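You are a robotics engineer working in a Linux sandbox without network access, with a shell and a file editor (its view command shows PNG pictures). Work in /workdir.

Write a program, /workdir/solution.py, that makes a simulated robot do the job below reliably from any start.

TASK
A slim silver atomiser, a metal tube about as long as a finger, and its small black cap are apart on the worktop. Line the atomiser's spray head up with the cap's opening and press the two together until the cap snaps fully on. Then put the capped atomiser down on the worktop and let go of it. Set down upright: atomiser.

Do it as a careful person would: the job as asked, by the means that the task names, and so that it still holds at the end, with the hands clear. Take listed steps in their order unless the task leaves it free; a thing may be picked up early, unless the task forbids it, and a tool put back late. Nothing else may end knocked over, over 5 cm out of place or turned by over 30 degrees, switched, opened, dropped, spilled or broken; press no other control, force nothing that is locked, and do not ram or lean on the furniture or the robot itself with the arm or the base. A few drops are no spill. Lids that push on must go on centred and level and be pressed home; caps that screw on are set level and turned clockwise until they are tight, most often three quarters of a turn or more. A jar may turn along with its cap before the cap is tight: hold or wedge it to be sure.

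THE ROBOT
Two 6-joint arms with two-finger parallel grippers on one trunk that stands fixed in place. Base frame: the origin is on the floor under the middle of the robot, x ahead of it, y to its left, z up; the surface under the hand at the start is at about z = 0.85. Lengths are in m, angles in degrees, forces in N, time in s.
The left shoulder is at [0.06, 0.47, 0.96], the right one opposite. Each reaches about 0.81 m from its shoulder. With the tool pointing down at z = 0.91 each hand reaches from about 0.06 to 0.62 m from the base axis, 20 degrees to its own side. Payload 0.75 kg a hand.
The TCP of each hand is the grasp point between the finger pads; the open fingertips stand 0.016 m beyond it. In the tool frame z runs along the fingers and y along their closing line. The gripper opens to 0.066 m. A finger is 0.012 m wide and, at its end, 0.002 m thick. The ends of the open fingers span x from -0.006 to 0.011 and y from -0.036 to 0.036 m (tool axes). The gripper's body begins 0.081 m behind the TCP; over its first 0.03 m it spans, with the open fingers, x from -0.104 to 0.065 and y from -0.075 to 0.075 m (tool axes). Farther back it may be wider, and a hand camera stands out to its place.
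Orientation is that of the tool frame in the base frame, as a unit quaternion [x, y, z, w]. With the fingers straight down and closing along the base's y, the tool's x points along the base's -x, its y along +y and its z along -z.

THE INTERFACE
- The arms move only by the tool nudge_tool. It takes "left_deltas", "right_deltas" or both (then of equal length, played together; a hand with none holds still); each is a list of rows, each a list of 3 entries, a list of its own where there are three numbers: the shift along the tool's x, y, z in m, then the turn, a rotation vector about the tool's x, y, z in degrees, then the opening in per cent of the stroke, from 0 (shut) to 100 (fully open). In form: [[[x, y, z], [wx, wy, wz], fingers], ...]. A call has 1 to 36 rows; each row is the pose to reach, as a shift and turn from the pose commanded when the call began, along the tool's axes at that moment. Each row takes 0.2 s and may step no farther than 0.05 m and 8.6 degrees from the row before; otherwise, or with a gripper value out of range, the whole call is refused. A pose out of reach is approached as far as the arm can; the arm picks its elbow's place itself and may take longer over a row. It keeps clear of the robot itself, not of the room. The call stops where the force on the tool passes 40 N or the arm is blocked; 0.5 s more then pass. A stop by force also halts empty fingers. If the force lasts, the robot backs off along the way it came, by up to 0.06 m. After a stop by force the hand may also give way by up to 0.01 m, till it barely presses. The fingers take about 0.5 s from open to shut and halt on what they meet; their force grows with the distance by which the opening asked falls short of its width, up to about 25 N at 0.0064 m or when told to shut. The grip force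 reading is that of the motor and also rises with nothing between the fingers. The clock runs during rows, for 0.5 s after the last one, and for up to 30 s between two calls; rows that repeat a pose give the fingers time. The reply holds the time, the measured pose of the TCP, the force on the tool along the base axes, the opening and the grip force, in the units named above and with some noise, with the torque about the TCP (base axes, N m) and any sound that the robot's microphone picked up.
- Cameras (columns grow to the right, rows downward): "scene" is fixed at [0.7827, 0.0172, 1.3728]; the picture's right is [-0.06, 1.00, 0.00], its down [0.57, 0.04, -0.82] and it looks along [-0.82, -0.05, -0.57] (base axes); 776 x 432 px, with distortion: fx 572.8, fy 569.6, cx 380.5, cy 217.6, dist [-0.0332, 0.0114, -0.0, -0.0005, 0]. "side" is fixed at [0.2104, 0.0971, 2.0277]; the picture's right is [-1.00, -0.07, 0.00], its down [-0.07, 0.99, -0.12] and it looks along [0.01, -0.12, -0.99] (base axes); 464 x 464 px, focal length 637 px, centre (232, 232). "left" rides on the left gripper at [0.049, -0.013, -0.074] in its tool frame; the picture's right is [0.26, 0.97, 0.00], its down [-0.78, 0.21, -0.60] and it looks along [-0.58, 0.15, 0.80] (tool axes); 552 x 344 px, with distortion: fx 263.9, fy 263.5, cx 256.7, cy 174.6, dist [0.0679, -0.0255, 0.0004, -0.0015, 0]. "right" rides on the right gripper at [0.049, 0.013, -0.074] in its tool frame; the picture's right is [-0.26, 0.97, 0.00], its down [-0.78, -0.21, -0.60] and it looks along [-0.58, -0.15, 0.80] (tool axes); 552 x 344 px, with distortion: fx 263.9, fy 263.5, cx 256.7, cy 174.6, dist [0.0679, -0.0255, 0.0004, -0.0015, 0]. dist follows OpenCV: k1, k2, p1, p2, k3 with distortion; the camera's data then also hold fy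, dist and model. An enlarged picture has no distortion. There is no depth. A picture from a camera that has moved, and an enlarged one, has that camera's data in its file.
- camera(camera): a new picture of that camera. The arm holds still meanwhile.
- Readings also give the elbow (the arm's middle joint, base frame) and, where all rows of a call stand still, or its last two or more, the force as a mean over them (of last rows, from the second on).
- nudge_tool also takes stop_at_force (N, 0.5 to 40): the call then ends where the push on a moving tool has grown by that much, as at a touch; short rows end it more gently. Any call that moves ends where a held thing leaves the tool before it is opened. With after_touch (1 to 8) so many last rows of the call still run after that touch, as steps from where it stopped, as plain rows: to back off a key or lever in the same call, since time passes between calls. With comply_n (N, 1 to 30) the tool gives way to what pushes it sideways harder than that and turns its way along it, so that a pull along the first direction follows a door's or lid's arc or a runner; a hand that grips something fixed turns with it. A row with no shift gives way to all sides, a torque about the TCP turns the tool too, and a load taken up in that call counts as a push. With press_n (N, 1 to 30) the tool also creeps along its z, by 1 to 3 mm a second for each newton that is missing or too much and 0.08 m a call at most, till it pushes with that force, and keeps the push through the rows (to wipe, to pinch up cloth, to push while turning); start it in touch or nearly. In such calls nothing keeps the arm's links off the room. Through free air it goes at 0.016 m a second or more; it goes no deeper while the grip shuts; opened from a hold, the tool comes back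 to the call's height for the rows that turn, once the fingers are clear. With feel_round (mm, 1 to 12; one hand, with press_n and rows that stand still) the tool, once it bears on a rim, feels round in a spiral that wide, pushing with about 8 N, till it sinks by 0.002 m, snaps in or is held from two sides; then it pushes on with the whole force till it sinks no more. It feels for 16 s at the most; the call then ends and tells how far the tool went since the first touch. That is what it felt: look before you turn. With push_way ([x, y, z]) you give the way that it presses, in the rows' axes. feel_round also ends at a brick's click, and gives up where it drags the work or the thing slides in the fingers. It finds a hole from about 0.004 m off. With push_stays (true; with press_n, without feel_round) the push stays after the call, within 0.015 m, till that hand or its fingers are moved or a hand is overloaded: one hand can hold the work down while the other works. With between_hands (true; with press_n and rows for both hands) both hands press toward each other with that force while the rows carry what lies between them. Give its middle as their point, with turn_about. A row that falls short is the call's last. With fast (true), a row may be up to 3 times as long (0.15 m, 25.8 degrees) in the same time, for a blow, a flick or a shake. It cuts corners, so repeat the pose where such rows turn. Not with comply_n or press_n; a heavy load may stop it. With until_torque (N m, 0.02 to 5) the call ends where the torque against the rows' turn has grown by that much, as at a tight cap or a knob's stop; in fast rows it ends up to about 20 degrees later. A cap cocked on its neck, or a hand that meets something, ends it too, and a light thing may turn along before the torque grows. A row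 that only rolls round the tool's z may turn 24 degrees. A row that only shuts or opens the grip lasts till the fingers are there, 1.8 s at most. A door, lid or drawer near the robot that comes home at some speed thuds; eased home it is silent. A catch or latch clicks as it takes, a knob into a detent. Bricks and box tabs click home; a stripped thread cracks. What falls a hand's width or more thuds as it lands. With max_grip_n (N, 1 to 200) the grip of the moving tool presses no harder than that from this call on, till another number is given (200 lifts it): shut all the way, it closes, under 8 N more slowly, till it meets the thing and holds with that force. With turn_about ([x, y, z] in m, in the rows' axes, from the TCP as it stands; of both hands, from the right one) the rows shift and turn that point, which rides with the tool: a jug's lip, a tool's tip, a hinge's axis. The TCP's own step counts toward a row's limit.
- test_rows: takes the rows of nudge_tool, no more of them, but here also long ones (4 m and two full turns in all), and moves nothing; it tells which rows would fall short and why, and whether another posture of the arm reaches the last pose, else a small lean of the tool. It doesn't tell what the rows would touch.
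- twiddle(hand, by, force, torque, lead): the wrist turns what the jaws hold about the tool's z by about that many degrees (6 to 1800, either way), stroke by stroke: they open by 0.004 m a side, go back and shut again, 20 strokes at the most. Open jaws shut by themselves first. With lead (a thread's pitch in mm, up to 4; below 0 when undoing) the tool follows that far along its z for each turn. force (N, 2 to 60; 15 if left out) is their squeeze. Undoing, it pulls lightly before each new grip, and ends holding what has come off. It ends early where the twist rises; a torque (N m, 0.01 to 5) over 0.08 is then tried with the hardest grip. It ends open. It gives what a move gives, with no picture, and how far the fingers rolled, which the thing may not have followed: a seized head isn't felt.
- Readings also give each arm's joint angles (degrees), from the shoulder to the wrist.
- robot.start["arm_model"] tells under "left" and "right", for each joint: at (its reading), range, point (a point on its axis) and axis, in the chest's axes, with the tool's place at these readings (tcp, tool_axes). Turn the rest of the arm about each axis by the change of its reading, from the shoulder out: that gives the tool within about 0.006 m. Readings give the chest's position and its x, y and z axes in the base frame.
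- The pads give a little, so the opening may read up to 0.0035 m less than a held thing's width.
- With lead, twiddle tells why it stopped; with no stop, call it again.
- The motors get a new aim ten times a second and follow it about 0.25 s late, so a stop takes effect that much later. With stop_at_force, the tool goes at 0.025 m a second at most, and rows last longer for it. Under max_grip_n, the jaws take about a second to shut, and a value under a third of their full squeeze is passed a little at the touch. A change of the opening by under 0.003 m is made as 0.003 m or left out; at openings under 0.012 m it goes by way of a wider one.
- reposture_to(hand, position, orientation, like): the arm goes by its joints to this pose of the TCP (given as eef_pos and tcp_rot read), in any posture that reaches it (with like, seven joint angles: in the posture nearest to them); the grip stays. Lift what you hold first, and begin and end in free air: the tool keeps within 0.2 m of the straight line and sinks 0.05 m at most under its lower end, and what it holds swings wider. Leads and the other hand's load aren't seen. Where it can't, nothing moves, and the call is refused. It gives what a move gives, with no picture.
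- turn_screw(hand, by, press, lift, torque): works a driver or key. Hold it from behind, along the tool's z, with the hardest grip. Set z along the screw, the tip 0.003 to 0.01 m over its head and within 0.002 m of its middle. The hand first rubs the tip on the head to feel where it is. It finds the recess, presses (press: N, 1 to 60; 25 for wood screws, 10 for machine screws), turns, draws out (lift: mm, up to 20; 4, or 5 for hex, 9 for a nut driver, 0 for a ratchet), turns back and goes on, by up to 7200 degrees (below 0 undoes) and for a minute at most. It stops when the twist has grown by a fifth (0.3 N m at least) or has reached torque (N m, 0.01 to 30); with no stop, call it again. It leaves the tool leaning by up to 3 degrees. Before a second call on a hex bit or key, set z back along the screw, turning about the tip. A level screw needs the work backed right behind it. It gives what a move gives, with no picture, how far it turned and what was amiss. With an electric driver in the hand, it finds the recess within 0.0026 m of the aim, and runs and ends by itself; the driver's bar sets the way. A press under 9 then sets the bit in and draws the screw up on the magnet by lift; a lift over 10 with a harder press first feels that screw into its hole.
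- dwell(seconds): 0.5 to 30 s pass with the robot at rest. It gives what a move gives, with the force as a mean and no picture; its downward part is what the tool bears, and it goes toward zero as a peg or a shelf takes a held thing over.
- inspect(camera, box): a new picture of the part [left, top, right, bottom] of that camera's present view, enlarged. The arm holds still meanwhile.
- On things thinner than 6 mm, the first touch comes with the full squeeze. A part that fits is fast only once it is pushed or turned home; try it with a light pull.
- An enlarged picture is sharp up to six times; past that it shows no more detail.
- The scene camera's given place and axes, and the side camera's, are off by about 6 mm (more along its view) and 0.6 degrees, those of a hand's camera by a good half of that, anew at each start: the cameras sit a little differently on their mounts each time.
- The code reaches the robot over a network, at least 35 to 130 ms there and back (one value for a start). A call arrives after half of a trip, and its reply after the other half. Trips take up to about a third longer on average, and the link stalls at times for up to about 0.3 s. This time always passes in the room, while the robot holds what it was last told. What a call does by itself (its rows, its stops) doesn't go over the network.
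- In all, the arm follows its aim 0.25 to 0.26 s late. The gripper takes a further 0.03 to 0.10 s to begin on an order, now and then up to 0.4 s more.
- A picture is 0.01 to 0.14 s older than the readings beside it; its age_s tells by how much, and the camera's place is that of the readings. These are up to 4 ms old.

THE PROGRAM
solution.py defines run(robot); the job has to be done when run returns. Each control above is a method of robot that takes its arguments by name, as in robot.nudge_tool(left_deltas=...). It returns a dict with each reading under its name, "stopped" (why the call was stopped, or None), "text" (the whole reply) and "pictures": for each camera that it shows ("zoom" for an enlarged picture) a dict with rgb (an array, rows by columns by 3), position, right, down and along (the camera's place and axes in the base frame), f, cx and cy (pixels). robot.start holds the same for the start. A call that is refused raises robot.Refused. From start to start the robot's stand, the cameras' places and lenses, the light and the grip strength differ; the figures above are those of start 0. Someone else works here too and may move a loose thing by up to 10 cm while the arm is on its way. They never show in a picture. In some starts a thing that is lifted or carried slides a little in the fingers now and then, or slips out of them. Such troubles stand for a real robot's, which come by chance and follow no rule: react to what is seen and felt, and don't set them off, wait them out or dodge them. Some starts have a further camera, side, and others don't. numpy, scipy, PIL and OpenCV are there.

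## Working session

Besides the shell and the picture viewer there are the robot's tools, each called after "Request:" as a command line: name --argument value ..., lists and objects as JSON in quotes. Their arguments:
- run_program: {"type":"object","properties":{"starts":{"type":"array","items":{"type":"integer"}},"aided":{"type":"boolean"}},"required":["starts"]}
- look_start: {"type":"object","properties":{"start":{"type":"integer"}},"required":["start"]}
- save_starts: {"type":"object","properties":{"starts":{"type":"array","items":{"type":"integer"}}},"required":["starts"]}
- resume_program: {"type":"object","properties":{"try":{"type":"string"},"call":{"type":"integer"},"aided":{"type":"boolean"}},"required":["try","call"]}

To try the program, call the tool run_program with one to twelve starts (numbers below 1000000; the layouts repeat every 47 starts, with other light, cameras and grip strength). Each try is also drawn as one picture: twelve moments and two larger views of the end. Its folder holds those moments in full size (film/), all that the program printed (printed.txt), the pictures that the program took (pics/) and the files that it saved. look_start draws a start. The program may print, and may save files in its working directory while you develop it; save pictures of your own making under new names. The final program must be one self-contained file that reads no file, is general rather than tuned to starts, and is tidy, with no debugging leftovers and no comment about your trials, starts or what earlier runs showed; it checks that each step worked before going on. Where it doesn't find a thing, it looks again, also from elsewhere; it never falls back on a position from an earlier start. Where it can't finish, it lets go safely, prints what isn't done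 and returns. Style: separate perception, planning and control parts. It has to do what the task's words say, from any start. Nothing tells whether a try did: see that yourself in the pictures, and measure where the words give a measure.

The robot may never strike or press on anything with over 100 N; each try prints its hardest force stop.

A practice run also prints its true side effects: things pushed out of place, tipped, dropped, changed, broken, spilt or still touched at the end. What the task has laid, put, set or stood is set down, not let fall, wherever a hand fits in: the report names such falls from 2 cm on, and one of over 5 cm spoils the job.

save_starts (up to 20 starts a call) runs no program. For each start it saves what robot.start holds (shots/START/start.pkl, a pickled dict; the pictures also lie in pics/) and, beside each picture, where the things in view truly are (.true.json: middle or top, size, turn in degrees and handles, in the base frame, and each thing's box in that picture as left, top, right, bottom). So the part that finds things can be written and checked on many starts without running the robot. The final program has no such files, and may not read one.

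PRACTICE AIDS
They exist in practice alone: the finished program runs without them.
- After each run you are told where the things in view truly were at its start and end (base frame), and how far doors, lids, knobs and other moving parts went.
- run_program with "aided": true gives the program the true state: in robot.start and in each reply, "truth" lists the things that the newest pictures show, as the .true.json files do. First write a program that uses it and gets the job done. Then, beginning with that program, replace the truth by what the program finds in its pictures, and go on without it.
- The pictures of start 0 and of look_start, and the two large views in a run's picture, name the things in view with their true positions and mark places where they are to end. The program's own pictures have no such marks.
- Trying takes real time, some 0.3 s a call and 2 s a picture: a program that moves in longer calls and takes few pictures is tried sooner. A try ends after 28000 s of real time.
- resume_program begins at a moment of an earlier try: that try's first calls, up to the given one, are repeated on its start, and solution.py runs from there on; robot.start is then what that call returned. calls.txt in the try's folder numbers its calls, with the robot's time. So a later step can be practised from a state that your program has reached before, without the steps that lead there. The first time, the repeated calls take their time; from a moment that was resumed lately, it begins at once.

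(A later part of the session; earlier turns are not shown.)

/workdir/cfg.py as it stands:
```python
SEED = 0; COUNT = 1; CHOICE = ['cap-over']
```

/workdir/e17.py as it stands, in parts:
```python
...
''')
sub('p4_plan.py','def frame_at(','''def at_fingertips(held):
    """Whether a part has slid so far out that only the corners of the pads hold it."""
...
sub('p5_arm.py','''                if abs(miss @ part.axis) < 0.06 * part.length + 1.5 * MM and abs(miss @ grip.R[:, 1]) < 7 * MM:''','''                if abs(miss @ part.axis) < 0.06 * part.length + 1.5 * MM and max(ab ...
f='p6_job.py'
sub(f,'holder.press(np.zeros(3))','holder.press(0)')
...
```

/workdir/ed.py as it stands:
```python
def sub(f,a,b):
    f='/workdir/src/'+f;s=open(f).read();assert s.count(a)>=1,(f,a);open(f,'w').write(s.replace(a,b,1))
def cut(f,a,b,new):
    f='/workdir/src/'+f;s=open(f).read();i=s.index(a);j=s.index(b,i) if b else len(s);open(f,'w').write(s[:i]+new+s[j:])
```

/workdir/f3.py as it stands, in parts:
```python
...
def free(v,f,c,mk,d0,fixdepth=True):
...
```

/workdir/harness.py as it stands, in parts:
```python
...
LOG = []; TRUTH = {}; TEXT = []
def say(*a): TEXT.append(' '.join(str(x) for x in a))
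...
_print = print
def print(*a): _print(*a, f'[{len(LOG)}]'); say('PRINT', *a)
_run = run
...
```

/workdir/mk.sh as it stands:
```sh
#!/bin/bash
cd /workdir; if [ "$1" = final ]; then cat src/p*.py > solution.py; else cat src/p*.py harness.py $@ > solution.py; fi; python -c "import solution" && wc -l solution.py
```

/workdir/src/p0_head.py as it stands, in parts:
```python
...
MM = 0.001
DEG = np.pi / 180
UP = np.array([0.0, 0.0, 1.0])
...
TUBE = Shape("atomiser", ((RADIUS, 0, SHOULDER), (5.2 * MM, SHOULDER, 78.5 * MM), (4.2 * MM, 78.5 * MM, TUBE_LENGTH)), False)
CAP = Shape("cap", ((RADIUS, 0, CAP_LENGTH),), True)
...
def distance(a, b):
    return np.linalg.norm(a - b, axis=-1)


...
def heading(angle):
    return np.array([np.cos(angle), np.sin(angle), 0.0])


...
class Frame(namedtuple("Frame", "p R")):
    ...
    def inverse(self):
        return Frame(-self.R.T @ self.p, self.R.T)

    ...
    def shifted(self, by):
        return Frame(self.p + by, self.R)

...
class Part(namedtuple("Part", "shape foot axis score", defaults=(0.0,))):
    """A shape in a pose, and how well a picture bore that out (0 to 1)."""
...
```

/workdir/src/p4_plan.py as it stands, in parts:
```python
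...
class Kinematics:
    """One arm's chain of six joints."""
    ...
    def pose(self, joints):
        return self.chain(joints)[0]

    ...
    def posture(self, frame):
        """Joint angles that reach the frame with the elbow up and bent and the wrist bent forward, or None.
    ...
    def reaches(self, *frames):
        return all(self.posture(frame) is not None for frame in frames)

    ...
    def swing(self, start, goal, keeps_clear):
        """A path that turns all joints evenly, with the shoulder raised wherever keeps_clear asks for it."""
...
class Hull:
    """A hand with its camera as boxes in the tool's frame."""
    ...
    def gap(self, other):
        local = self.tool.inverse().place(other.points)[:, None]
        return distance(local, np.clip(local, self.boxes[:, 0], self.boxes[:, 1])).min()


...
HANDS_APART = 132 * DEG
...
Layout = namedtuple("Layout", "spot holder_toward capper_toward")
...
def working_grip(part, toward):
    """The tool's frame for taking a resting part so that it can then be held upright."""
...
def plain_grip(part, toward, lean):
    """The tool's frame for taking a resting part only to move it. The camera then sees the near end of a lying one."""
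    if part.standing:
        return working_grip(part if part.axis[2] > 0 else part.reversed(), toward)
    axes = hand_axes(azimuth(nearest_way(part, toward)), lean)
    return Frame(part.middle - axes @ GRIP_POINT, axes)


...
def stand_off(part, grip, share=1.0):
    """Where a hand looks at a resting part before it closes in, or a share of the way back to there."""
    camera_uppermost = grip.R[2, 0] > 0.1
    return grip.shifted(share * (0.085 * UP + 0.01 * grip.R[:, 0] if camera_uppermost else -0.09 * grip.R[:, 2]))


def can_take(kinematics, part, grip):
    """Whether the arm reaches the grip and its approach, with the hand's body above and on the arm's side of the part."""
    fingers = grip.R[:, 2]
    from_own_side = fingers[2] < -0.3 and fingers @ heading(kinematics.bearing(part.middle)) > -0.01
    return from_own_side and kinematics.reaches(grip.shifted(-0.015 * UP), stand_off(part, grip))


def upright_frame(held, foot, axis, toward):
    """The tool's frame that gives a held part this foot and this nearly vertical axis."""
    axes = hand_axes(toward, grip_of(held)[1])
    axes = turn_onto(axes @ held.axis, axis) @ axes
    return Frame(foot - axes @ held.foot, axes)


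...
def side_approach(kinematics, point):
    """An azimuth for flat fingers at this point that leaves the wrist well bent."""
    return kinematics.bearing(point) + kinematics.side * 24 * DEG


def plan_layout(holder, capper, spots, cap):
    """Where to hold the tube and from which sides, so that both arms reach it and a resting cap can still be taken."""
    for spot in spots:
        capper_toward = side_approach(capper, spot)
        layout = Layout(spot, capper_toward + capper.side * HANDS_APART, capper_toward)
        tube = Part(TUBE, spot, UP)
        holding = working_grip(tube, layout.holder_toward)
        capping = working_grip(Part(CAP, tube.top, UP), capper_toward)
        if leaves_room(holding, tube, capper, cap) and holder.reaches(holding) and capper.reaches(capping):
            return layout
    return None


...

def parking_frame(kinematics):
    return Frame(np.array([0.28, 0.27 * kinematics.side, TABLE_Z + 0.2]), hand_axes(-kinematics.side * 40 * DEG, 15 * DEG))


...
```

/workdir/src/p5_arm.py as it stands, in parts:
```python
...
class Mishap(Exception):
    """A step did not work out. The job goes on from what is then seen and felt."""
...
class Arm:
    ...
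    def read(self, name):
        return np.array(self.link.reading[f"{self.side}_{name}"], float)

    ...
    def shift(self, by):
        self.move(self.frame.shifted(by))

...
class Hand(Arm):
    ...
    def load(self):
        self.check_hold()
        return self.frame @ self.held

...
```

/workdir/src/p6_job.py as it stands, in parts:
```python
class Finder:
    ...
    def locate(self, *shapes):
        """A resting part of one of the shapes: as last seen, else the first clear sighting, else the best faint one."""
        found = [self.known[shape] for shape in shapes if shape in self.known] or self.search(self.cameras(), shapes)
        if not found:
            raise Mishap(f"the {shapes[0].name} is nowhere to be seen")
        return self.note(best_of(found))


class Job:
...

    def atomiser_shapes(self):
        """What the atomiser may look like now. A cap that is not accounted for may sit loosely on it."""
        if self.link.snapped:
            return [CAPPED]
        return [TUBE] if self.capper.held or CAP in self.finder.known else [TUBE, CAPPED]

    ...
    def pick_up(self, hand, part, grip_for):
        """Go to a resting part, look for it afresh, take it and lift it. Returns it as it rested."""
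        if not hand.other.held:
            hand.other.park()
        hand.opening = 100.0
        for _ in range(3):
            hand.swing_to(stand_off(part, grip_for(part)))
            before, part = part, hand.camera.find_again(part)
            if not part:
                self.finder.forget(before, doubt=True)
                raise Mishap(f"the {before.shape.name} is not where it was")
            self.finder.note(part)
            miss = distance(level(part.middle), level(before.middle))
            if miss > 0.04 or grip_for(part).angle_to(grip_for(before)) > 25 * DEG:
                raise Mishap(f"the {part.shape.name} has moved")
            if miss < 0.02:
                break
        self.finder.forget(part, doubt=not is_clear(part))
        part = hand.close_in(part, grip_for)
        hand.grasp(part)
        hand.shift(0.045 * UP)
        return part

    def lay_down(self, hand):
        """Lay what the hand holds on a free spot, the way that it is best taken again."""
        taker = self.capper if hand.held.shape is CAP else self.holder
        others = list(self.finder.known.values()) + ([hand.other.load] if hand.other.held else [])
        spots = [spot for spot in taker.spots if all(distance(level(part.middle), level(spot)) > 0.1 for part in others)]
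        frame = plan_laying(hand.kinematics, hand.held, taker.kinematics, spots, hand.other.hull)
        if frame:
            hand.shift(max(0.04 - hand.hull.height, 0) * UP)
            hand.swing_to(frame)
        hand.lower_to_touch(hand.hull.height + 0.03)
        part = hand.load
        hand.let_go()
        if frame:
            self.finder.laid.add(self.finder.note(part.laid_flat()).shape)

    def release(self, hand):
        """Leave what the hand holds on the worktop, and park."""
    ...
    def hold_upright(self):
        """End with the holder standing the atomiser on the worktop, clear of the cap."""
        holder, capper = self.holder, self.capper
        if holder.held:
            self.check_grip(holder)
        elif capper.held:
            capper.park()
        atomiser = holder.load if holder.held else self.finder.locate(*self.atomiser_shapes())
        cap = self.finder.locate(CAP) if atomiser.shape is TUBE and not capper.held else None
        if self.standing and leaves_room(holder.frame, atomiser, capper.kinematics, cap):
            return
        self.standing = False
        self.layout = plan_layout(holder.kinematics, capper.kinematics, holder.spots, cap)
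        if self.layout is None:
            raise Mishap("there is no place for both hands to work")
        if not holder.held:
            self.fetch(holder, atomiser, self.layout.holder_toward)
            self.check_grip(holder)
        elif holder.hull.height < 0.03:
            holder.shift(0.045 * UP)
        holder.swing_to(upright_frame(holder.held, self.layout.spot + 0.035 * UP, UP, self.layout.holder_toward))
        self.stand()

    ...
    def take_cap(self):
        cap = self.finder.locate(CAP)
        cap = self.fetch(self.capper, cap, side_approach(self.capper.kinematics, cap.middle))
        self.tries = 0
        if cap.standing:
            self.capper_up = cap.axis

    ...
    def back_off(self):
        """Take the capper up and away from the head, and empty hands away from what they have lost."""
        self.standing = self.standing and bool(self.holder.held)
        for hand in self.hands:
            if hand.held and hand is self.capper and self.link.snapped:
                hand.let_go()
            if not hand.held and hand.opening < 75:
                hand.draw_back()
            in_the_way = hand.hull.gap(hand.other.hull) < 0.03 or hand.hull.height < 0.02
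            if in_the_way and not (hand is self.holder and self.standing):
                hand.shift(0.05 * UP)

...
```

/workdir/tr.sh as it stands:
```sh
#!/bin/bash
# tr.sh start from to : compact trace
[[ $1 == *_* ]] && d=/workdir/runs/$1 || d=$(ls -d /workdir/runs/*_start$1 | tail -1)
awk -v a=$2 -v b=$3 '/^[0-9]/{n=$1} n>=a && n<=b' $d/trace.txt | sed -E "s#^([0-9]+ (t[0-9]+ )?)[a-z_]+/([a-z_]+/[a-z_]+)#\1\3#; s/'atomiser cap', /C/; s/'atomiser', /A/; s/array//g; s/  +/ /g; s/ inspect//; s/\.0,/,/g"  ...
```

Request:
run_program --starts '[28,27,23,21,20,19]' --aided true

```text
start 28: the program ran to its end; ended at 123 s after 80 calls; force stops 0; side effects: atomiser/cap tipped; picture: runs/032_start28/film.png
truly, at the start (base frame, m): atomiser middle [0.417, 0.0, 0.858], turned -90.0 degrees; worktop top [0.68, -0.12, 0.85], turned -90.0 degrees; atomiser cap middle [0.45, 0.13, 0.862], turned -90.0 degrees; kitchen scale tare button middle [0.604, -0.205, 0.869], slid to -0.0 (shut 0.0, open 0.002); cereal bowl middle [0.66, 0.27, 0.884], turned -90.0 degrees; slice of bread middle [0.679, 0.069, 0.863]; side plate middle [0.68, 0.07, 0.86], turned -90.0 degrees; tumbler middle [0.615, -0.34, 0.896], turned -90.0 degrees; kitchen scale middle [0.69, -0.15, 0.859], turned -90.0 degrees; sponge middle [0.63, 0.43, 0.866]; top right drawer middle [0.542, -0.118, 0.689], slid to 0.0 (shut 0.0, open 0.4); top left drawer middle [0.542, 0.328, 0.689], slid to 0.0 (shut 0.0, open 0.4)
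truly, at the end (base frame, m): atomiser middle [0.426, 0.001, 0.893], turned -167.0 degrees; worktop top [0.68, -0.12, 0.85], turned -90.0 degrees; atomiser cap middle [0.468, 0.039, 0.858], turned 155.0 degrees; kitchen scale tare button middle [0.604, -0.205, 0.869], slid to -0.0 (shut 0.0, open 0.002); tumbler middle [0.615, -0.34, 0.896], turned -90.0 degrees; cereal bowl middle [0.66, 0.27, 0.884], turned -90.0 degrees; sponge middle [0.63, 0.43, 0.866]; mug middle [0.625, -0.51, 0.897], turned -110.0 degrees
truly, parts that move: kitchen scale tare button slides from 0 (shut) to 2 (open) mm: -0 at the start, -0 to -0 on the way, -0 at the end; top right drawer slides from 0 (shut) to 400 (open) mm: 0 at the start, 0 to 0 on the way, 0 at the end; top left drawer slides from 0 (shut) to 400 (open) mm: 0 at the start, 0 to 0 on the way, 0 at the end; toaster cancel button slides from 0 (shut) to 2 (open) mm: -0 at the start, -0 to -0 on the way, -0 at the end
FAULTS ['cap-over']
INJECT cap-over 18 19 [60]
Starting over: the cap is not in the left hand. [61]
Starting over: there is no place for both hands to work. [80]
Starting over: there is no place for both hands to work. [80]
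Starting over: there is no place for both hands to work. [80]
Starting over: there is no place for both hands to work. [80]
Starting over: there is no place for both hands to work. [80]
Starting over: there is no place for both hands to work. [80]
Starting over: there is no place for both hands to work. [80]
Starting over: there is no place for both hands to work. [80]
Starting over: there is no place for both hands to work. [80]
Starting over: there is no place for both hands to work. [80]
Starting over: there is no place for both hands to work. [80]
Starting over: there is no place for both hands to work. [80]
Starting over: there is no place for both hands to work. [80]
Starting over: there is no place for both hands to work. [80]
Starting over: there is no place for both hands to work. [80]
Starting over: there is no place for both hands to work. [80]
Starting over: there is no place for both hands to work. [80]
Starting over: there is no place for both hands to work. [80]
Starting over: there is no place for both hands to work. [80]
Starting over: there is no place for both hands to work. [80]
Starting over: there is no place for both hands to work. [80]
Starting over: there is no place for both hands to work. [80]
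Starting over: there is no place for both hands to work. [80]
Not done: the cap is not snapped onto the atomiser. [80]
calls 80 pics 33 cpu 68 t 119.7

start 27: the program ran to its end; ended at 410 s after 265 calls; force stops 0; side effects: none; picture: runs/032_start27/film.png
truly, at the start (base frame, m): atomiser middle [0.367, -0.1, 0.858], turned -90.0 degrees; worktop top [0.63, -0.22, 0.85], turned -90.0 degrees; atomiser cap middle [0.4, 0.03, 0.862], turned -90.0 degrees; cereal bowl middle [0.61, 0.17, 0.884], turned -90.0 degrees; kitchen scale tare button middle [0.554, -0.305, 0.869], slid to -0.0 (shut 0.0, open 0.002); sponge middle [0.58, 0.33, 0.866]; slice of bread middle [0.629, -0.031, 0.863]; side plate middle [0.63, -0.03, 0.86], turned -90.0 degrees; kitchen scale middle [0.64, -0.25, 0.859], turned -90.0 degrees; top left drawer middle [0.492, 0.228, 0.689], slid to 0.0 (shut 0.0, open 0.4); top right drawer middle [0.492, -0.218, 0.689], slid to 0.0 (shut 0.0, open 0.4); tumbler middle [0.565, -0.44, 0.896], turned -90.0 degrees; dish brush middle [0.735, 0.19, 0.87], turned -87.0 degrees
truly, at the end (base frame, m): atomiser middle [0.37, -0.106, 0.893], turned -169.0 degrees; worktop top [0.63, -0.22, 0.85], turned -90.0 degrees; atomiser cap middle [0.37, -0.106, 0.929], turned -59.0 degrees; kitchen scale tare button middle [0.554, -0.305, 0.869], slid to -0.0 (shut 0.0, open 0.002); tumbler middle [0.565, -0.44, 0.896], turned -90.0 degrees; cereal bowl middle [0.61, 0.17, 0.884], turned -90.0 degrees; kitchen scale middle [0.64, -0.25, 0.859], turned -90.0 degrees; top left drawer middle [0.492, 0.228, 0.689], slid to 0.0 (shut 0.0, open 0.4); top right drawer middle [0.492, -0.218, 0.689], slid to 0.0 (shut 0.0, open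 0.4)
truly, parts that move: kitchen scale tare button slides from 0 (shut) to 2 (open) mm: -0 at the start, -0 to -0 on the way, -0 at the end; top left drawer slides from 0 (shut) to 400 (open) mm: 0 at the start, 0 to 0 on the way, 0 at the end; top right drawer slides from 0 (shut) to 400 (open) mm: 0 at the start, 0 to 0 on the way, 0 at the end; middle right drawer slides from 0 (shut) to 400 (open) mm: 0 at the start, 0 to 0 on the way, 0 at the end; toaster cancel button slides from 0 (shut) to 2 (open) mm: -0 at the start, -0 to -0 on the way, -0 at the end
FAULTS ['cap-over']
INJECT cap-over 26 27 [61]
Starting over: the cap is not in the left hand. [62]
Starting over: the cap had to be laid anew. [150]
The atomiser is capped and stands on the worktop. [265]
calls 265 pics 58 cpu 49 t 410.4

start 23: the program ran to its end; ended at 260 s after 181 calls; force stops 0; side effects: none; picture: runs/032_start23/film.png
truly, at the start (base frame, m): atomiser middle [0.367, -0.1, 0.858], turned -90.0 degrees; worktop top [0.63, -0.22, 0.85], turned -90.0 degrees; atomiser cap middle [0.4, 0.03, 0.862], turned -90.0 degrees; cereal bowl middle [0.61, 0.17, 0.884], turned -90.0 degrees; kitchen scale tare button middle [0.554, -0.305, 0.869], slid to -0.0 (shut 0.0, open 0.002); sponge middle [0.58, 0.33, 0.866]; slice of bread middle [0.629, -0.03, 0.863]; top left drawer middle [0.492, 0.228, 0.689], slid to 0.0 (shut 0.0, open 0.4); side plate middle [0.63, -0.03, 0.86], turned -90.0 degrees; kitchen scale middle [0.64, -0.25, 0.859], turned -90.0 degrees; tumbler middle [0.565, -0.44, 0.896], turned -90.0 degrees; top right drawer middle [0.492, -0.218, 0.689], slid to 0.0 (shut 0.0, open 0.4); dish brush middle [0.735, 0.19, 0.87], turned -87.0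 degrees
truly, at the end (base frame, m): atomiser middle [0.38, -0.103, 0.893], turned 178.0 degrees; worktop top [0.63, -0.22, 0.85], turned -90.0 degrees; atomiser cap middle [0.38, -0.103, 0.929], turned -96.0 degrees; kitchen scale tare button middle [0.554, -0.305, 0.869], slid to -0.0 (shut 0.0, open 0.002); sponge middle [0.58, 0.33, 0.866]; tumbler middle [0.565, -0.44, 0.896], turned -90.0 degrees; cereal bowl middle [0.61, 0.17, 0.884], turned -90.0 degrees; kitchen scale middle [0.64, -0.25, 0.859], turned -90.0 degrees; top right drawer middle [0.492, -0.218, 0.689], slid to 0.0 (shut 0.0, open 0.4); top left drawer middle [0.492, 0.228, 0.689], slid to 0.0 (shut 0.0, open 0.4)
truly, parts that move: kitchen scale tare button slides from 0 (shut) to 2 (open) mm: -0 at the start, -0 to -0 on the way, -0 at the end; top left drawer slides from 0 (shut) to 400 (open) mm: 0 at the start, 0 to 0 on the way, 0 at the end; top right drawer slides from 0 (shut) to 400 (open) mm: 0 at the start, 0 to 0 on the way, 0 at the end; toaster cancel button slides from 0 (shut) to 2 (open) mm: -0 at the start, -0 to -0 on the way, -0 at the end; middle right drawer slides from 0 (shut) to 400 (open) mm: 0 at the start, 0 to 0 on the way, 0 at the end
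FAULTS ['cap-over']
INJECT cap-over 16 17 [57]
Starting over: the cap is not in the left hand. [58]
The atomiser is capped and stands on the worktop. [181]
calls 181 pics 64 cpu 43 t 259.4

start 21: the program ran to its end; ended at 1081 s after 889 calls; force stops 0; side effects: atomiser/cap tipped; atomiser/cap on the floor; picture: runs/032_start21/film.png
truly, at the start (base frame, m): atomiser middle [0.417, 0.0, 0.858], turned -90.0 degrees; worktop top [0.68, -0.12, 0.85], turned -90.0 degrees; atomiser cap middle [0.45, 0.13, 0.862], turned -90.0 degrees; kitchen scale tare button middle [0.604, -0.205, 0.869], slid to -0.0 (shut 0.0, open 0.002); cereal bowl middle [0.66, 0.27, 0.884], turned -90.0 degrees; sponge middle [0.63, 0.43, 0.866]; kitchen scale middle [0.69, -0.15, 0.859], turned -90.0 degrees; top right drawer middle [0.542, -0.118, 0.689], slid to 0.0 (shut 0.0, open 0.4); slice of bread middle [0.679, 0.069, 0.863]; tumbler middle [0.615, -0.34, 0.896], turned -90.0 degrees; side plate middle [0.68, 0.07, 0.86], turned -90.0 degrees; top left drawer middle [0.542, 0.328, 0.689], slid to 0.0 (shut 0.0, open 0.4)
truly, at the end (base frame, m): atomiser middle [0.414, 0.001, 0.893], turned -175.0 degrees; worktop top [0.68, -0.12, 0.85], turned -90.0 degrees; kitchen scale tare button middle [0.604, -0.205, 0.869], slid to -0.0 (shut 0.0, open 0.002); tumbler middle [0.615, -0.34, 0.896], turned -90.0 degrees; cereal bowl middle [0.66, 0.27, 0.884], turned -90.0 degrees; sponge middle [0.63, 0.43, 0.866]; mug middle [0.625, -0.51, 0.897], turned -110.0 degrees
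truly, parts that move: kitchen scale tare button slides from 0 (shut) to 2 (open) mm: -0 at the start, -0 to -0 on the way, -0 at the end; top right drawer slides from 0 (shut) to 400 (open) mm: 0 at the start, 0 to 0 on the way, 0 at the end; top left drawer slides from 0 (shut) to 400 (open) mm: 0 at the start, 0 to 0 on the way, 0 at the end; toaster cancel button slides from 0 (shut) to 2 (open) mm: -0 at the start, -0 to -0 on the way, -0 at the end; middle right drawer slides from 0 (shut) to 400 (open) mm: 0 at the start, 0 to 0 on the way, 0 at the end
FAULTS ['cap-over']
INJECT cap-over 19 20 [59]
Starting over: the cap is not in the left hand. [60]
Starting over: the cap is nowhere to be seen. [113]
Starting over: the cap is nowhere to be seen. [149]
Starting over: the cap is nowhere to be seen. [185]
Starting over: the cap is nowhere to be seen. [220]
Starting over: the cap is nowhere to be seen. [256]
Starting over: the cap is nowhere to be seen. [291]
Starting over: the cap is nowhere to be seen. [326]
Starting over: the cap is nowhere to be seen. [361]
Starting over: the cap is nowhere to be seen. [397]
Starting over: the cap is nowhere to be seen. [432]
Starting over: the cap is nowhere to be seen. [468]
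Starting over: the cap is nowhere to be seen. [504]
Starting over: the cap is nowhere to be seen. [539]
Starting over: the cap is nowhere to be seen. [574]
Starting over: the cap is nowhere to be seen. [609]
Starting over: the cap is nowhere to be seen. [644]
Starting over: the cap is nowhere to be seen. [680]
Starting over: the cap is nowhere to be seen. [715]
Starting over: the cap is nowhere to be seen. [751]
Starting over: the cap is nowhere to be seen. [785]
Starting over: the cap is nowhere to be seen. [820]
Starting over: the cap is nowhere to be seen. [854]
Starting over: the cap is nowhere to be seen. [889]
Not done: the cap is not snapped onto the atomiser. [889]
calls 889 pics 655 cpu 428 t 1080.6

start 20: the program ran to its end; ended at 1145 s after 943 calls; force stops 0; side effects: atomiser/cap tipped; atomiser/cap on the floor; picture: runs/032_start20/film.png
truly, at the start (base frame, m): atomiser middle [0.417, -0.05, 0.858], turned -90.0 degrees; worktop top [0.68, -0.17, 0.85], turned -90.0 degrees; atomiser cap middle [0.45, 0.08, 0.862], turned -90.0 degrees; kitchen scale tare button middle [0.604, -0.255, 0.869], slid to -0.0 (shut 0.0, open 0.002); cereal bowl middle [0.66, 0.22, 0.884], turned -90.0 degrees; top right drawer middle [0.542, -0.168, 0.689], slid to 0.0 (shut 0.0, open 0.4); kitchen scale middle [0.69, -0.2, 0.859], turned -90.0 degrees; tumbler middle [0.615, -0.39, 0.896], turned -90.0 degrees; slice of bread middle [0.679, 0.02, 0.863]; side plate middle [0.68, 0.02, 0.86], turned -90.0 degrees; sponge middle [0.63, 0.38, 0.866]; top left drawer middle [0.542, 0.278, 0.689], slid to 0.0 (shut 0.0, open 0.4)
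truly, at the end (base frame, m): atomiser middle [0.414, -0.044, 0.893], turned -176.0 degrees; worktop top [0.68, -0.17, 0.85], turned -90.0 degrees; kitchen scale tare button middle [0.604, -0.255, 0.869], slid to -0.0 (shut 0.0, open 0.002); tumbler middle [0.615, -0.39, 0.896], turned -90.0 degrees; sponge middle [0.63, 0.38, 0.866]; cereal bowl middle [0.66, 0.22, 0.884], turned -90.0 degrees; top left drawer middle [0.542, 0.278, 0.689], slid to 0.0 (shut 0.0, open 0.4)
truly, parts that move: kitchen scale tare button slides from 0 (shut) to 2 (open) mm: -0 at the start, -0 to -0 on the way, -0 at the end; top right drawer slides from 0 (shut) to 400 (open) mm: 0 at the start, 0 to 0 on the way, 0 at the end; top left drawer slides from 0 (shut) to 400 (open) mm: 0 at the start, 0 to 0 on the way, 0 at the end; middle right drawer slides from 0 (shut) to 400 (open) mm: 0 at the start, 0 to 0 on the way, 0 at the end
FAULTS ['cap-over']
INJECT cap-over 18 19 [58]
Starting over: the cap is not in the left hand. [59]
Starting over: the cap is nowhere to be seen. [113]
Starting over: the cap is nowhere to be seen. [150]
Starting over: the cap is nowhere to be seen. [188]
Starting over: the cap is nowhere to be seen. [228]
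Starting over: the cap is nowhere to be seen. [267]
Starting over: the cap is nowhere to be seen. [304]
Starting over: the cap is nowhere to be seen. [341]
Starting over: the cap is nowhere to be seen. [379]
Starting over: the cap is nowhere to be seen. [417]
Starting over: the cap is nowhere to be seen. [455]
Starting over: the cap is nowhere to be seen. [492]
Starting over: the cap is nowhere to be seen. [532]
Starting over: the cap is nowhere to be seen. [570]
Starting over: the cap is nowhere to be seen. [607]
Starting over: the cap is nowhere to be seen. [644]
Starting over: the cap is nowhere to be seen. [681]
Starting over: the cap is nowhere to be seen. [719]
Starting over: the cap is nowhere to be seen. [756]
Starting over: the cap is nowhere to be seen. [793]
Starting over: the cap is nowhere to be seen. [830]
Starting over: the cap is nowhere to be seen. [868]
Starting over: the cap is nowhere to be seen. [905]
Starting over: the cap is nowhere to be seen. [943]
Not done: the cap is not snapped onto the atomiser. [943]
calls 943 pics 710 cpu 468 t 1145.1

start 19: the program ran to its end; ended at 298 s after 199 calls; force stops 0; side effects: none; picture: runs/032_start19/film.png
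truly, at the start (base frame, m): atomiser middle [0.367, -0.1, 0.858], turned -90.0 degrees; worktop top [0.63, -0.22, 0.85], turned -90.0 degrees; atomiser cap middle [0.4, 0.03, 0.862], turned -90.0 degrees; cereal bowl middle [0.61, 0.17, 0.884], turned -90.0 degrees; kitchen scale tare button middle [0.554, -0.305, 0.869], slid to -0.0 (shut 0.0, open 0.002); slice of bread middle [0.629, -0.031, 0.863]; side plate middle [0.63, -0.03, 0.86], turned -90.0 degrees; sponge middle [0.58, 0.33, 0.866]; kitchen scale middle [0.64, -0.25, 0.859], turned -90.0 degrees; tumbler middle [0.565, -0.44, 0.896], turned -90.0 degrees; dish brush middle [0.735, 0.19, 0.87], turned -87.0 degrees
truly, at the end (base frame, m): atomiser middle [0.331, -0.158, 0.893], turned -176.0 degrees; worktop top [0.63, -0.22, 0.85], turned -90.0 degrees; atomiser cap middle [0.331, -0.158, 0.929], turned -148.0 degrees; kitchen scale tare button middle [0.554, -0.305, 0.869], slid to -0.0 (shut 0.0, open 0.002); sponge middle [0.58, 0.33, 0.866]; tumbler middle [0.565, -0.44, 0.896], turned -90.0 degrees; cereal bowl middle [0.61, 0.17, 0.884], turned -90.0 degrees; kitchen scale middle [0.64, -0.25, 0.859], turned -90.0 degrees; top right drawer middle [0.492, -0.218, 0.689], slid to 0.0 (shut 0.0, open 0.4); top left drawer middle [0.492, 0.228, 0.689], slid to 0.0 (shut 0.0, open 0.4)
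truly, parts that move: kitchen scale tare button slides from 0 (shut) to 2 (open) mm: -0 at the start, -0 to -0 on the way, -0 at the end; toaster cancel button slides from 0 (shut) to 2 (open) mm: -0 at the start, -0 to -0 on the way, -0 at the end; top right drawer slides from 0 (shut) to 400 (open) mm: 0 at the start, 0 to 0 on the way, 0 at the end; top left drawer slides from 0 (shut) to 400 (open) mm: 0 at the start, 0 to 0 on the way, 0 at the end
FAULTS ['cap-over']
INJECT cap-over 21 22 [54]
Starting over: the cap is not in the left hand. [55]
Starting over: the cap had to be laid anew. [108]
The atomiser is capped and stands on the worktop. [199]
calls 199 pics 50 cpu 40 t 297.6
```

```bash
cd /workdir && for s in 21 20 28; do echo == $s; ./tr.sh 032_start$s 57 80 "fit \|find/decide" | cut -c1-130 | head -24; done; ./tr.sh 032_start28 72 80 | cut -c1-130 | grep fit
```

```text
== 21
57 t85 look/swing_to l 7 [383.4 27.8 987.3] w 0.0143 Fz 0.2 
58 find_head/look left [(A[0.415, 0.001, 0.893], -175, 2), (C[0.378, 0.026, 0.973], -105, 2)]
PRINT INJECT cap-over 19 20
59 t91 move/move l 25 [424.9 -0.1 970.3] w 0.0 Fz 5.4 
PRINT Starting over: the cap is not in the left hand.
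60 t93 draw_back/set_opening l 3 [424.4 0.1 969.5] w 0.049 Fz 1.2 
61 t94 move/move l 5 [ 389.8 17.2 1002.3] w 0.049 Fz -2.5 
62 t98 park/swing_to l 18 [ 279.3 272.2 1056.2] w 0.049 Fz 3.4 
63 search/find scene camera [(A[0.415, 0.001, 0.893], -175, 2), (C[0.43, -0.008, 0.933], -122, 79)]
68 search/find side camera [(A[0.415, 0.001, 0.893], -175, 2), (C[0.43, -0.008, 0.933], -122, 79)]
72 t109 release/press r 2 [419.8 -7.4 901. ] w 0.0143 Fz 1.1 
73 t110 let_go/set_opening r 3 [419.8 -6.9 902. ] w 0.0202 Fz 0.9 
74 t112 draw_back/set_opening r 3 [419.9 -6.9 902.1] w 0.0493 Fz 0.0 ['heard: thud, thud']
75 t114 move/move r 5 [430.5 -49.4 930.2] w 0.0493 Fz -6.3 
76 t120 park/swing_to r 30 [ 278.6 -271.7 1056. ] w 0.0493 Fz 3.8 
77 search/find scene camera [(A[0.414, 0.001, 0.893], -175, 0)]
79 search/find side camera [(A[0.414, 0.001, 0.893], -175, 0)]
== 20
57 find_head/look left [(A[0.415, -0.043, 0.893], -176, 1), (C[0.392, -0.023, 0.973], -101, 2)]
PRINT INJECT cap-over 18 19
58 t93 move/move l 24 [421.5 -45. 964.5] w 0.0 Fz 0.2 ['heard: thud']
PRINT Starting over: the cap is not in the left hand.
59 t94 draw_back/set_opening l 3 [420.9 -45.5 964.3] w 0.0496 Fz 1.5 
60 t96 move/move l 5 [ 391.7 -26.3 1000.2] w 0.0496 Fz -1.1 
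61 t100 park/swing_to l 14 [ 281.2 271.6 1053.4] w 0.0496 Fz 3.8 
62 search/find scene camera [(A[0.415, -0.043, 0.893], -176, 1)]
66 search/find side camera [(A[0.415, -0.043, 0.893], -176, 1)]
70 t108 release/press r 2 [419.4 -54.8 896.2] w 0.0143 Fz -1.2 
71 t109 let_go/set_opening r 3 [419.4 -54.8 896.2] w 0.0194 Fz -1.2 
72 t111 draw_back/set_opening r 3 [419.3 -54.8 896.2] w 0.0493 Fz 0.3 
73 t112 move/move r 5 [426.9 -97. 926.2] w 0.0493 Fz -6.7 
74 t119 park/swing_to r 32 [ 278.3 -270.3 1053.7] w 0.0493 Fz 4.9 
75 search/find scene camera [(A[0.414, -0.044, 0.893], -176, 0)]
77 search/find side camera [(A[0.414, -0.044, 0.893], -176, 0)]
80 search/find scene camera [(A[0.414, -0.044, 0.893], -176, 0)]
== 28
57 find_head/look left [(A[0.425, 0, 0.893], -168, 1), (C[0.349, 0.079, 1.002], -102, 1)]
58 t88 look/swing_to l 6 [392.7 21.2 973.8] w 0.0143 Fz 1.2 
59 find_head/look left [(A[0.425, 0, 0.893], -168, 1), (C[0.392, 0.018, 0.967], -102, 3)]
PRINT INJECT cap-over 18 19
60 t94 move/move l 24 [428. 0.6 966.3] w 0.0 Fz 4.6 
PRINT Starting over: the cap is not in the left hand.
61 t97 draw_back/set_opening l 3 [428.9 0.5 967. ] w 0.05 Fz 1.5 
62 t98 move/move l 5 [394.8 17.5 996.9] w 0.05 Fz -2.9 
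63 t103 park/swing_to l 19 [ 279.1 270.1 1052.6] w 0.05 Fz 3.8 
64 search/find scene camera [(A[0.425, 0, 0.893], -169, 1), (C[0.439, -0.009, 0.932], -121, 82)]
68 search/find side camera [(A[0.425, 0, 0.893], -169, 1), (C[0.439, -0.009, 0.932], -121, 82)]
71 t109 release/press r 2 [439.8 -11.5 912.2] w 0.0143 Fz 1.3 
72 t110 let_go/set_opening r 3 [439.6 -11.2 913. ] w 0.0203 Fz 1.5 
73 t111 draw_back/set_opening r 3 [439.7 -11.1 913.1] w 0.0493 Fz 0.5 
74 t113 move/move r 5 [453. -54.5 937.3] w 0.0493 Fz -6.3 
75 t120 park/swing_to r 31 [ 277.7 -272.2 1057.7] w 0.0493 Fz 4.8 
76 search/find scene camera [(A[0.426, 0.001, 0.893], -167, 0), (C[0.468, 0.039, 0.858], 155, 90)]
78 search/find scene camera [(A[0.426, 0.001, 0.893], -167, 0), (C[0.468, 0.039, 0.858], 155, 90)]
PRINT Starting over: there is no place for both hands to work.
PRINT Starting over: there is no place for both hands to work.
PRINT Starting over: there is no place for both hands to work.
PRINT Starting over: there is no place for both hands to work.
PRINT Starting over: there is no place for both hands to work.
PRINT Starting over: there is no place for both hands to work.
 fit cap 0.67 [458.4 35. 843.7] [0.44 0.9 0. ] moved [ -4. -6. -14.1] 1.0
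 fit cap 0.24 [463.7 43.9 863.1] [-0.04 -0.21 0.98] moved [-0.1 0.6 0.6] 12.1
 fit cap 0.65 [458.4 35. 843.6] [-0.44 -0.9 -0. ] moved [ -5.2 -6.9 -14.1] 50.4
 fit cap 0.66 [458.3 34.9 843.4] [ 0.44 0.9 -0.01] moved [ -5.2 -7. -14.3] 39.6
 fit atomis 0.48 [418.6 0.1 885.2] [-0. -0. 1.] moved [-3.2 -3.4 -7.8] 0.2
```

```bash
cd /workdir && python - <<'E'
from ed import *
cut('p4_plan.py','def plan_layout','def parking_frame','''def room_for_cap(capper, cap):
    """The hulls that the hand passes through as it takes a resting cap."""
    toward = side_approach(capper, cap.middle)
    grips = [plain_grip(cap, toward, 0)]
    if not cap.standing and can_take(capper, cap, working_grip(cap, toward)):
        grips.append(working_grip(cap, toward))
    return [Hull(frame) for grip in grips for frame in (grip, stand_off(cap, grip), grip.shifted(0.06 * UP))]


def leaves_room(hull, room):
    return all(needed.gap(hull) > 0.035 for needed in room)


def plan_layout(holder, capper, spots, room):
    """Where to hold the tube and from which sides, so that both arms reach it and the room stays free."""
    for spot in spots:
        capper_toward = side_approach(capper, spot)
        layout = Layout(spot, capper_toward + capper.side * HANDS_APART, capper_toward)
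        tube = Part(TUBE, spot, UP)
        holding = working_grip(tube, layout.holder_toward)
        capping = working_grip(Part(CAP, tube.top, UP), capper_toward)
        if leaves_room(Hull(holding, holding.inverse() @ tube), room) and holder.reaches(holding) and capper.reaches(capping):
            return layout
    return None


''')
cut('p6_job.py','''        cap = self.finder.locate(CAP) if atomiser.shape''','''        if not holder.held:
            self.fetch''','''        cap_rests = atomiser.shape is TUBE and not capper.held
        room = room_for_cap(capper.kinematics, self.finder.locate(CAP)) if cap_rests else []
        if self.standing and leaves_room(holder.hull, room):
            return
        self.layout = plan_layout(holder.kinematics, capper.kinematics, holder.spots, room)
        if self.layout is None:
            self.release(holder)
            if cap_rests:
                self.take_cap()
            raise Mishap("there was no room for both hands to work")
        self.standing = False
''')
E
cat > t4.py <<'E'
from dev import *
st=pickle.load(open(sorted(glob.glob('shots/*/start.pkl'))[0],'rb'))
L,R=Kinematics(st,'left'),Kinematics(st,'right')
spots=np.array([[x,y,.85] for x in np.arange(.33,.5,.015) for y in np.arange(-.3,.3,.015)])
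spots=spots[np.argsort(distance(spots,np.array([.417,0,.85])))[:300]]
for c in [(.458,.035),(.42,-.05),(.35,-.02),(.46,-.1)]:
    for a in (0,64,120,180,244,300):
        cap=Part(CAP,np.r_[c,.858],heading(a*DEG));t=time.time()
        lay=plan_layout(R,L,spots,room_for_cap(L,cap));print(c,a,lay and lay.spot[:2],round(time.time()-t,1),end=' | ')
    print()
E
python t4.py
```

```text
(0.458, 0.035) 0 [ 0.36 -0.03] 0.0 | (0.458, 0.035) 64 [ 0.42  -0.045] 0.0 | (0.458, 0.035) 120 [ 0.405 -0.06 ] 0.0 | (0.458, 0.035) 180 [ 0.435 -0.075] 0.0 | (0.458, 0.035) 244 [ 0.375 -0.06 ] 0.0 | (0.458, 0.035) 300 [ 0.36 -0.06] 0.0 | 
(0.42, -0.05) 0 [ 0.33 -0.12] 0.1 | (0.42, -0.05) 64 [ 0.435 -0.15 ] 0.2 | (0.42, -0.05) 120 [ 0.375 -0.15 ] 0.1 | (0.42, -0.05) 180 [ 0.405 -0.165] 0.3 | (0.42, -0.05) 244 [ 0.345 -0.18 ] 1.0 | (0.42, -0.05) 300 [ 0.375 -0.165] 0.1 | 
(0.35, -0.02) 0 [ 0.48  -0.075] 0.0 | (0.35, -0.02) 64 [ 0.495 -0.03 ] 0.0 | (0.35, -0.02) 120 [ 0.495 -0.045] 0.2 | (0.35, -0.02) 180 [ 0.48  -0.045] 0.0 | (0.35, -0.02) 244 [0.495 0.   ] 0.0 | (0.35, -0.02) 300 [ 0.495 -0.105] 0.1 | 
(0.46, -0.1) 0 [ 0.36 -0.15] 0.1 | (0.46, -0.1) 64 None 0.4 | (0.46, -0.1) 120 [ 0.345 -0.165] 0.3 | (0.46, -0.1) 180 [ 0.33 -0.15] 0.3 | (0.46, -0.1) 244 None 1.0 | (0.46, -0.1) 300 [ 0.33  -0.165] 0.5 | 
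```

```bash
cd /workdir && python - <<'E'
from ed import *
sub('p6_job.py','''        taker = self.capper if hand.held.shape is CAP else self.holder
''','''        self.standing = self.standing and hand is not self.holder
        taker = self.owner(hand.held)
''')
sub('p6_job.py','''    def atomiser_shapes(self):''','''    def owner(self, part):
        return self.capper if part.shape is CAP else self.holder

    def atomiser_shapes(self):''')
sub('p6_job.py','''            if hand.held and hand is self.capper and self.link.snapped:
''','''            if hand.held and hand is not self.owner(hand.held):
                self.lay_down(hand)
            elif hand.held and hand is self.capper and self.link.snapped:
''')
E
cat > t5.py <<'E'
from dev import *
st=pickle.load(open(sorted(glob.glob('shots/*/start.pkl'))[0],'rb'))
L,R=Kinematics(st,'left'),Kinematics(st,'right')
for c in [(.317,0),(.367,-.1),(.417,0),(.417,-.1)]:
  for a in (180,150,210,120,240):
    tube=Part(TUBE,np.r_[c,.8578]-0.043*heading(a*DEG),heading(a*DEG));g=working_grip(tube,0)
    if not can_take(R,tube,g): continue
    held=g.inverse()@tube;spot=np.r_[c,.85];tw=side_approach(L,spot)+L.side*HANDS_APART
    A=g.shifted(0.045*UP);B=upright_frame(held,spot+0.035*UP,UP,tw)
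    h=min(0.05,Hull(A,held).height,Hull(B,held).height)
    path=R.swing(R.posture(A),R.posture(B),lambda t:Hull(t,held).height>h-2*MM)
    z=[min(e[2] for e in (R.pose(j)@held).ends)-.85 for j in path]
    print(c,a,round(h,3),np.round(np.array(z[::3])*1000).astype(int))
E
python t5.py
```

```text
(0.317, 0) 180 0.035 [52 44 34 41 37 39 37 38 40 34 35]
(0.317, 0) 210 0.035 [55 54 48 46 41 40 34 42 33 36]
(0.367, -0.1) 180 0.035 [52 43 39 33 34 40 37 40 38 39]
(0.367, -0.1) 150 0.035 [50 39 35 37 40 34 33 37 35 34]
(0.367, -0.1) 210 0.035 [54 50 50 37 38 37 34 37 38]
(0.367, -0.1) 240 0.035 [51 48 53 59 56 53 60 58 56 62 61 59 58 57 48 47 46 45 38 38 39 33 36 40]
(0.417, 0) 180 0.035 [53 47 38 36 42 35 34 39 38]
(0.417, 0) 210 0.035 [56 56 50 39 35 37 36 41]
(0.417, 0) 240 0.035 [52 48 56 53 61 59 57 65 63 62 60 59 57 56 55 53 43 43 42 34 35 37 40 35]
(0.417, -0.1) 180 0.035 [52 45 43 37 38 38 36 39 40 35]
(0.417, -0.1) 150 0.035 [51 40 37 41 35 37 37 34 34 35]
(0.417, -0.1) 210 0.035 [55 52 43 40 34 36 37 37]
(0.417, -0.1) 240 0.035 [52 48 54 52 58 56 63 61 59 57 56 54 53 51 50 49 48 40 40 40 34 37 40]
```

```bash
cd /workdir && python - <<'E'
from ed import *
sub('p6_job.py','''        hand.shift(0.045 * UP)
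        return part''','''        hand.shift(0.04 * UP)
        return part''')
sub('p6_job.py','holder.shift(0.045 * UP)','holder.shift(0.04 * UP)')
s=open('harness.py').read()
s=s.replace("def print(*a): _print(*a, f'[{len(LOG)}]'); say('PRINT', *a)","SAID = []\ndef print(*a):\n    if SAID[-2:] != [a, a]: _print(*a, f'[{len(LOG)}]')\n    SAID.append(a); say('PRINT', *a)")
open('harness.py','w').write(s)
E
echo "SEED = 1; COUNT = 2; CHOICE = ['tube-lift', 'tube-swing', 'tube-stand', 'cap-lift', 'cap-swing', 'cap-over', 'cap-on', 'capped-lift']" > cfg.py; ./mk.sh sc4.py cfg.py
```

```text
1831 solution.py
```

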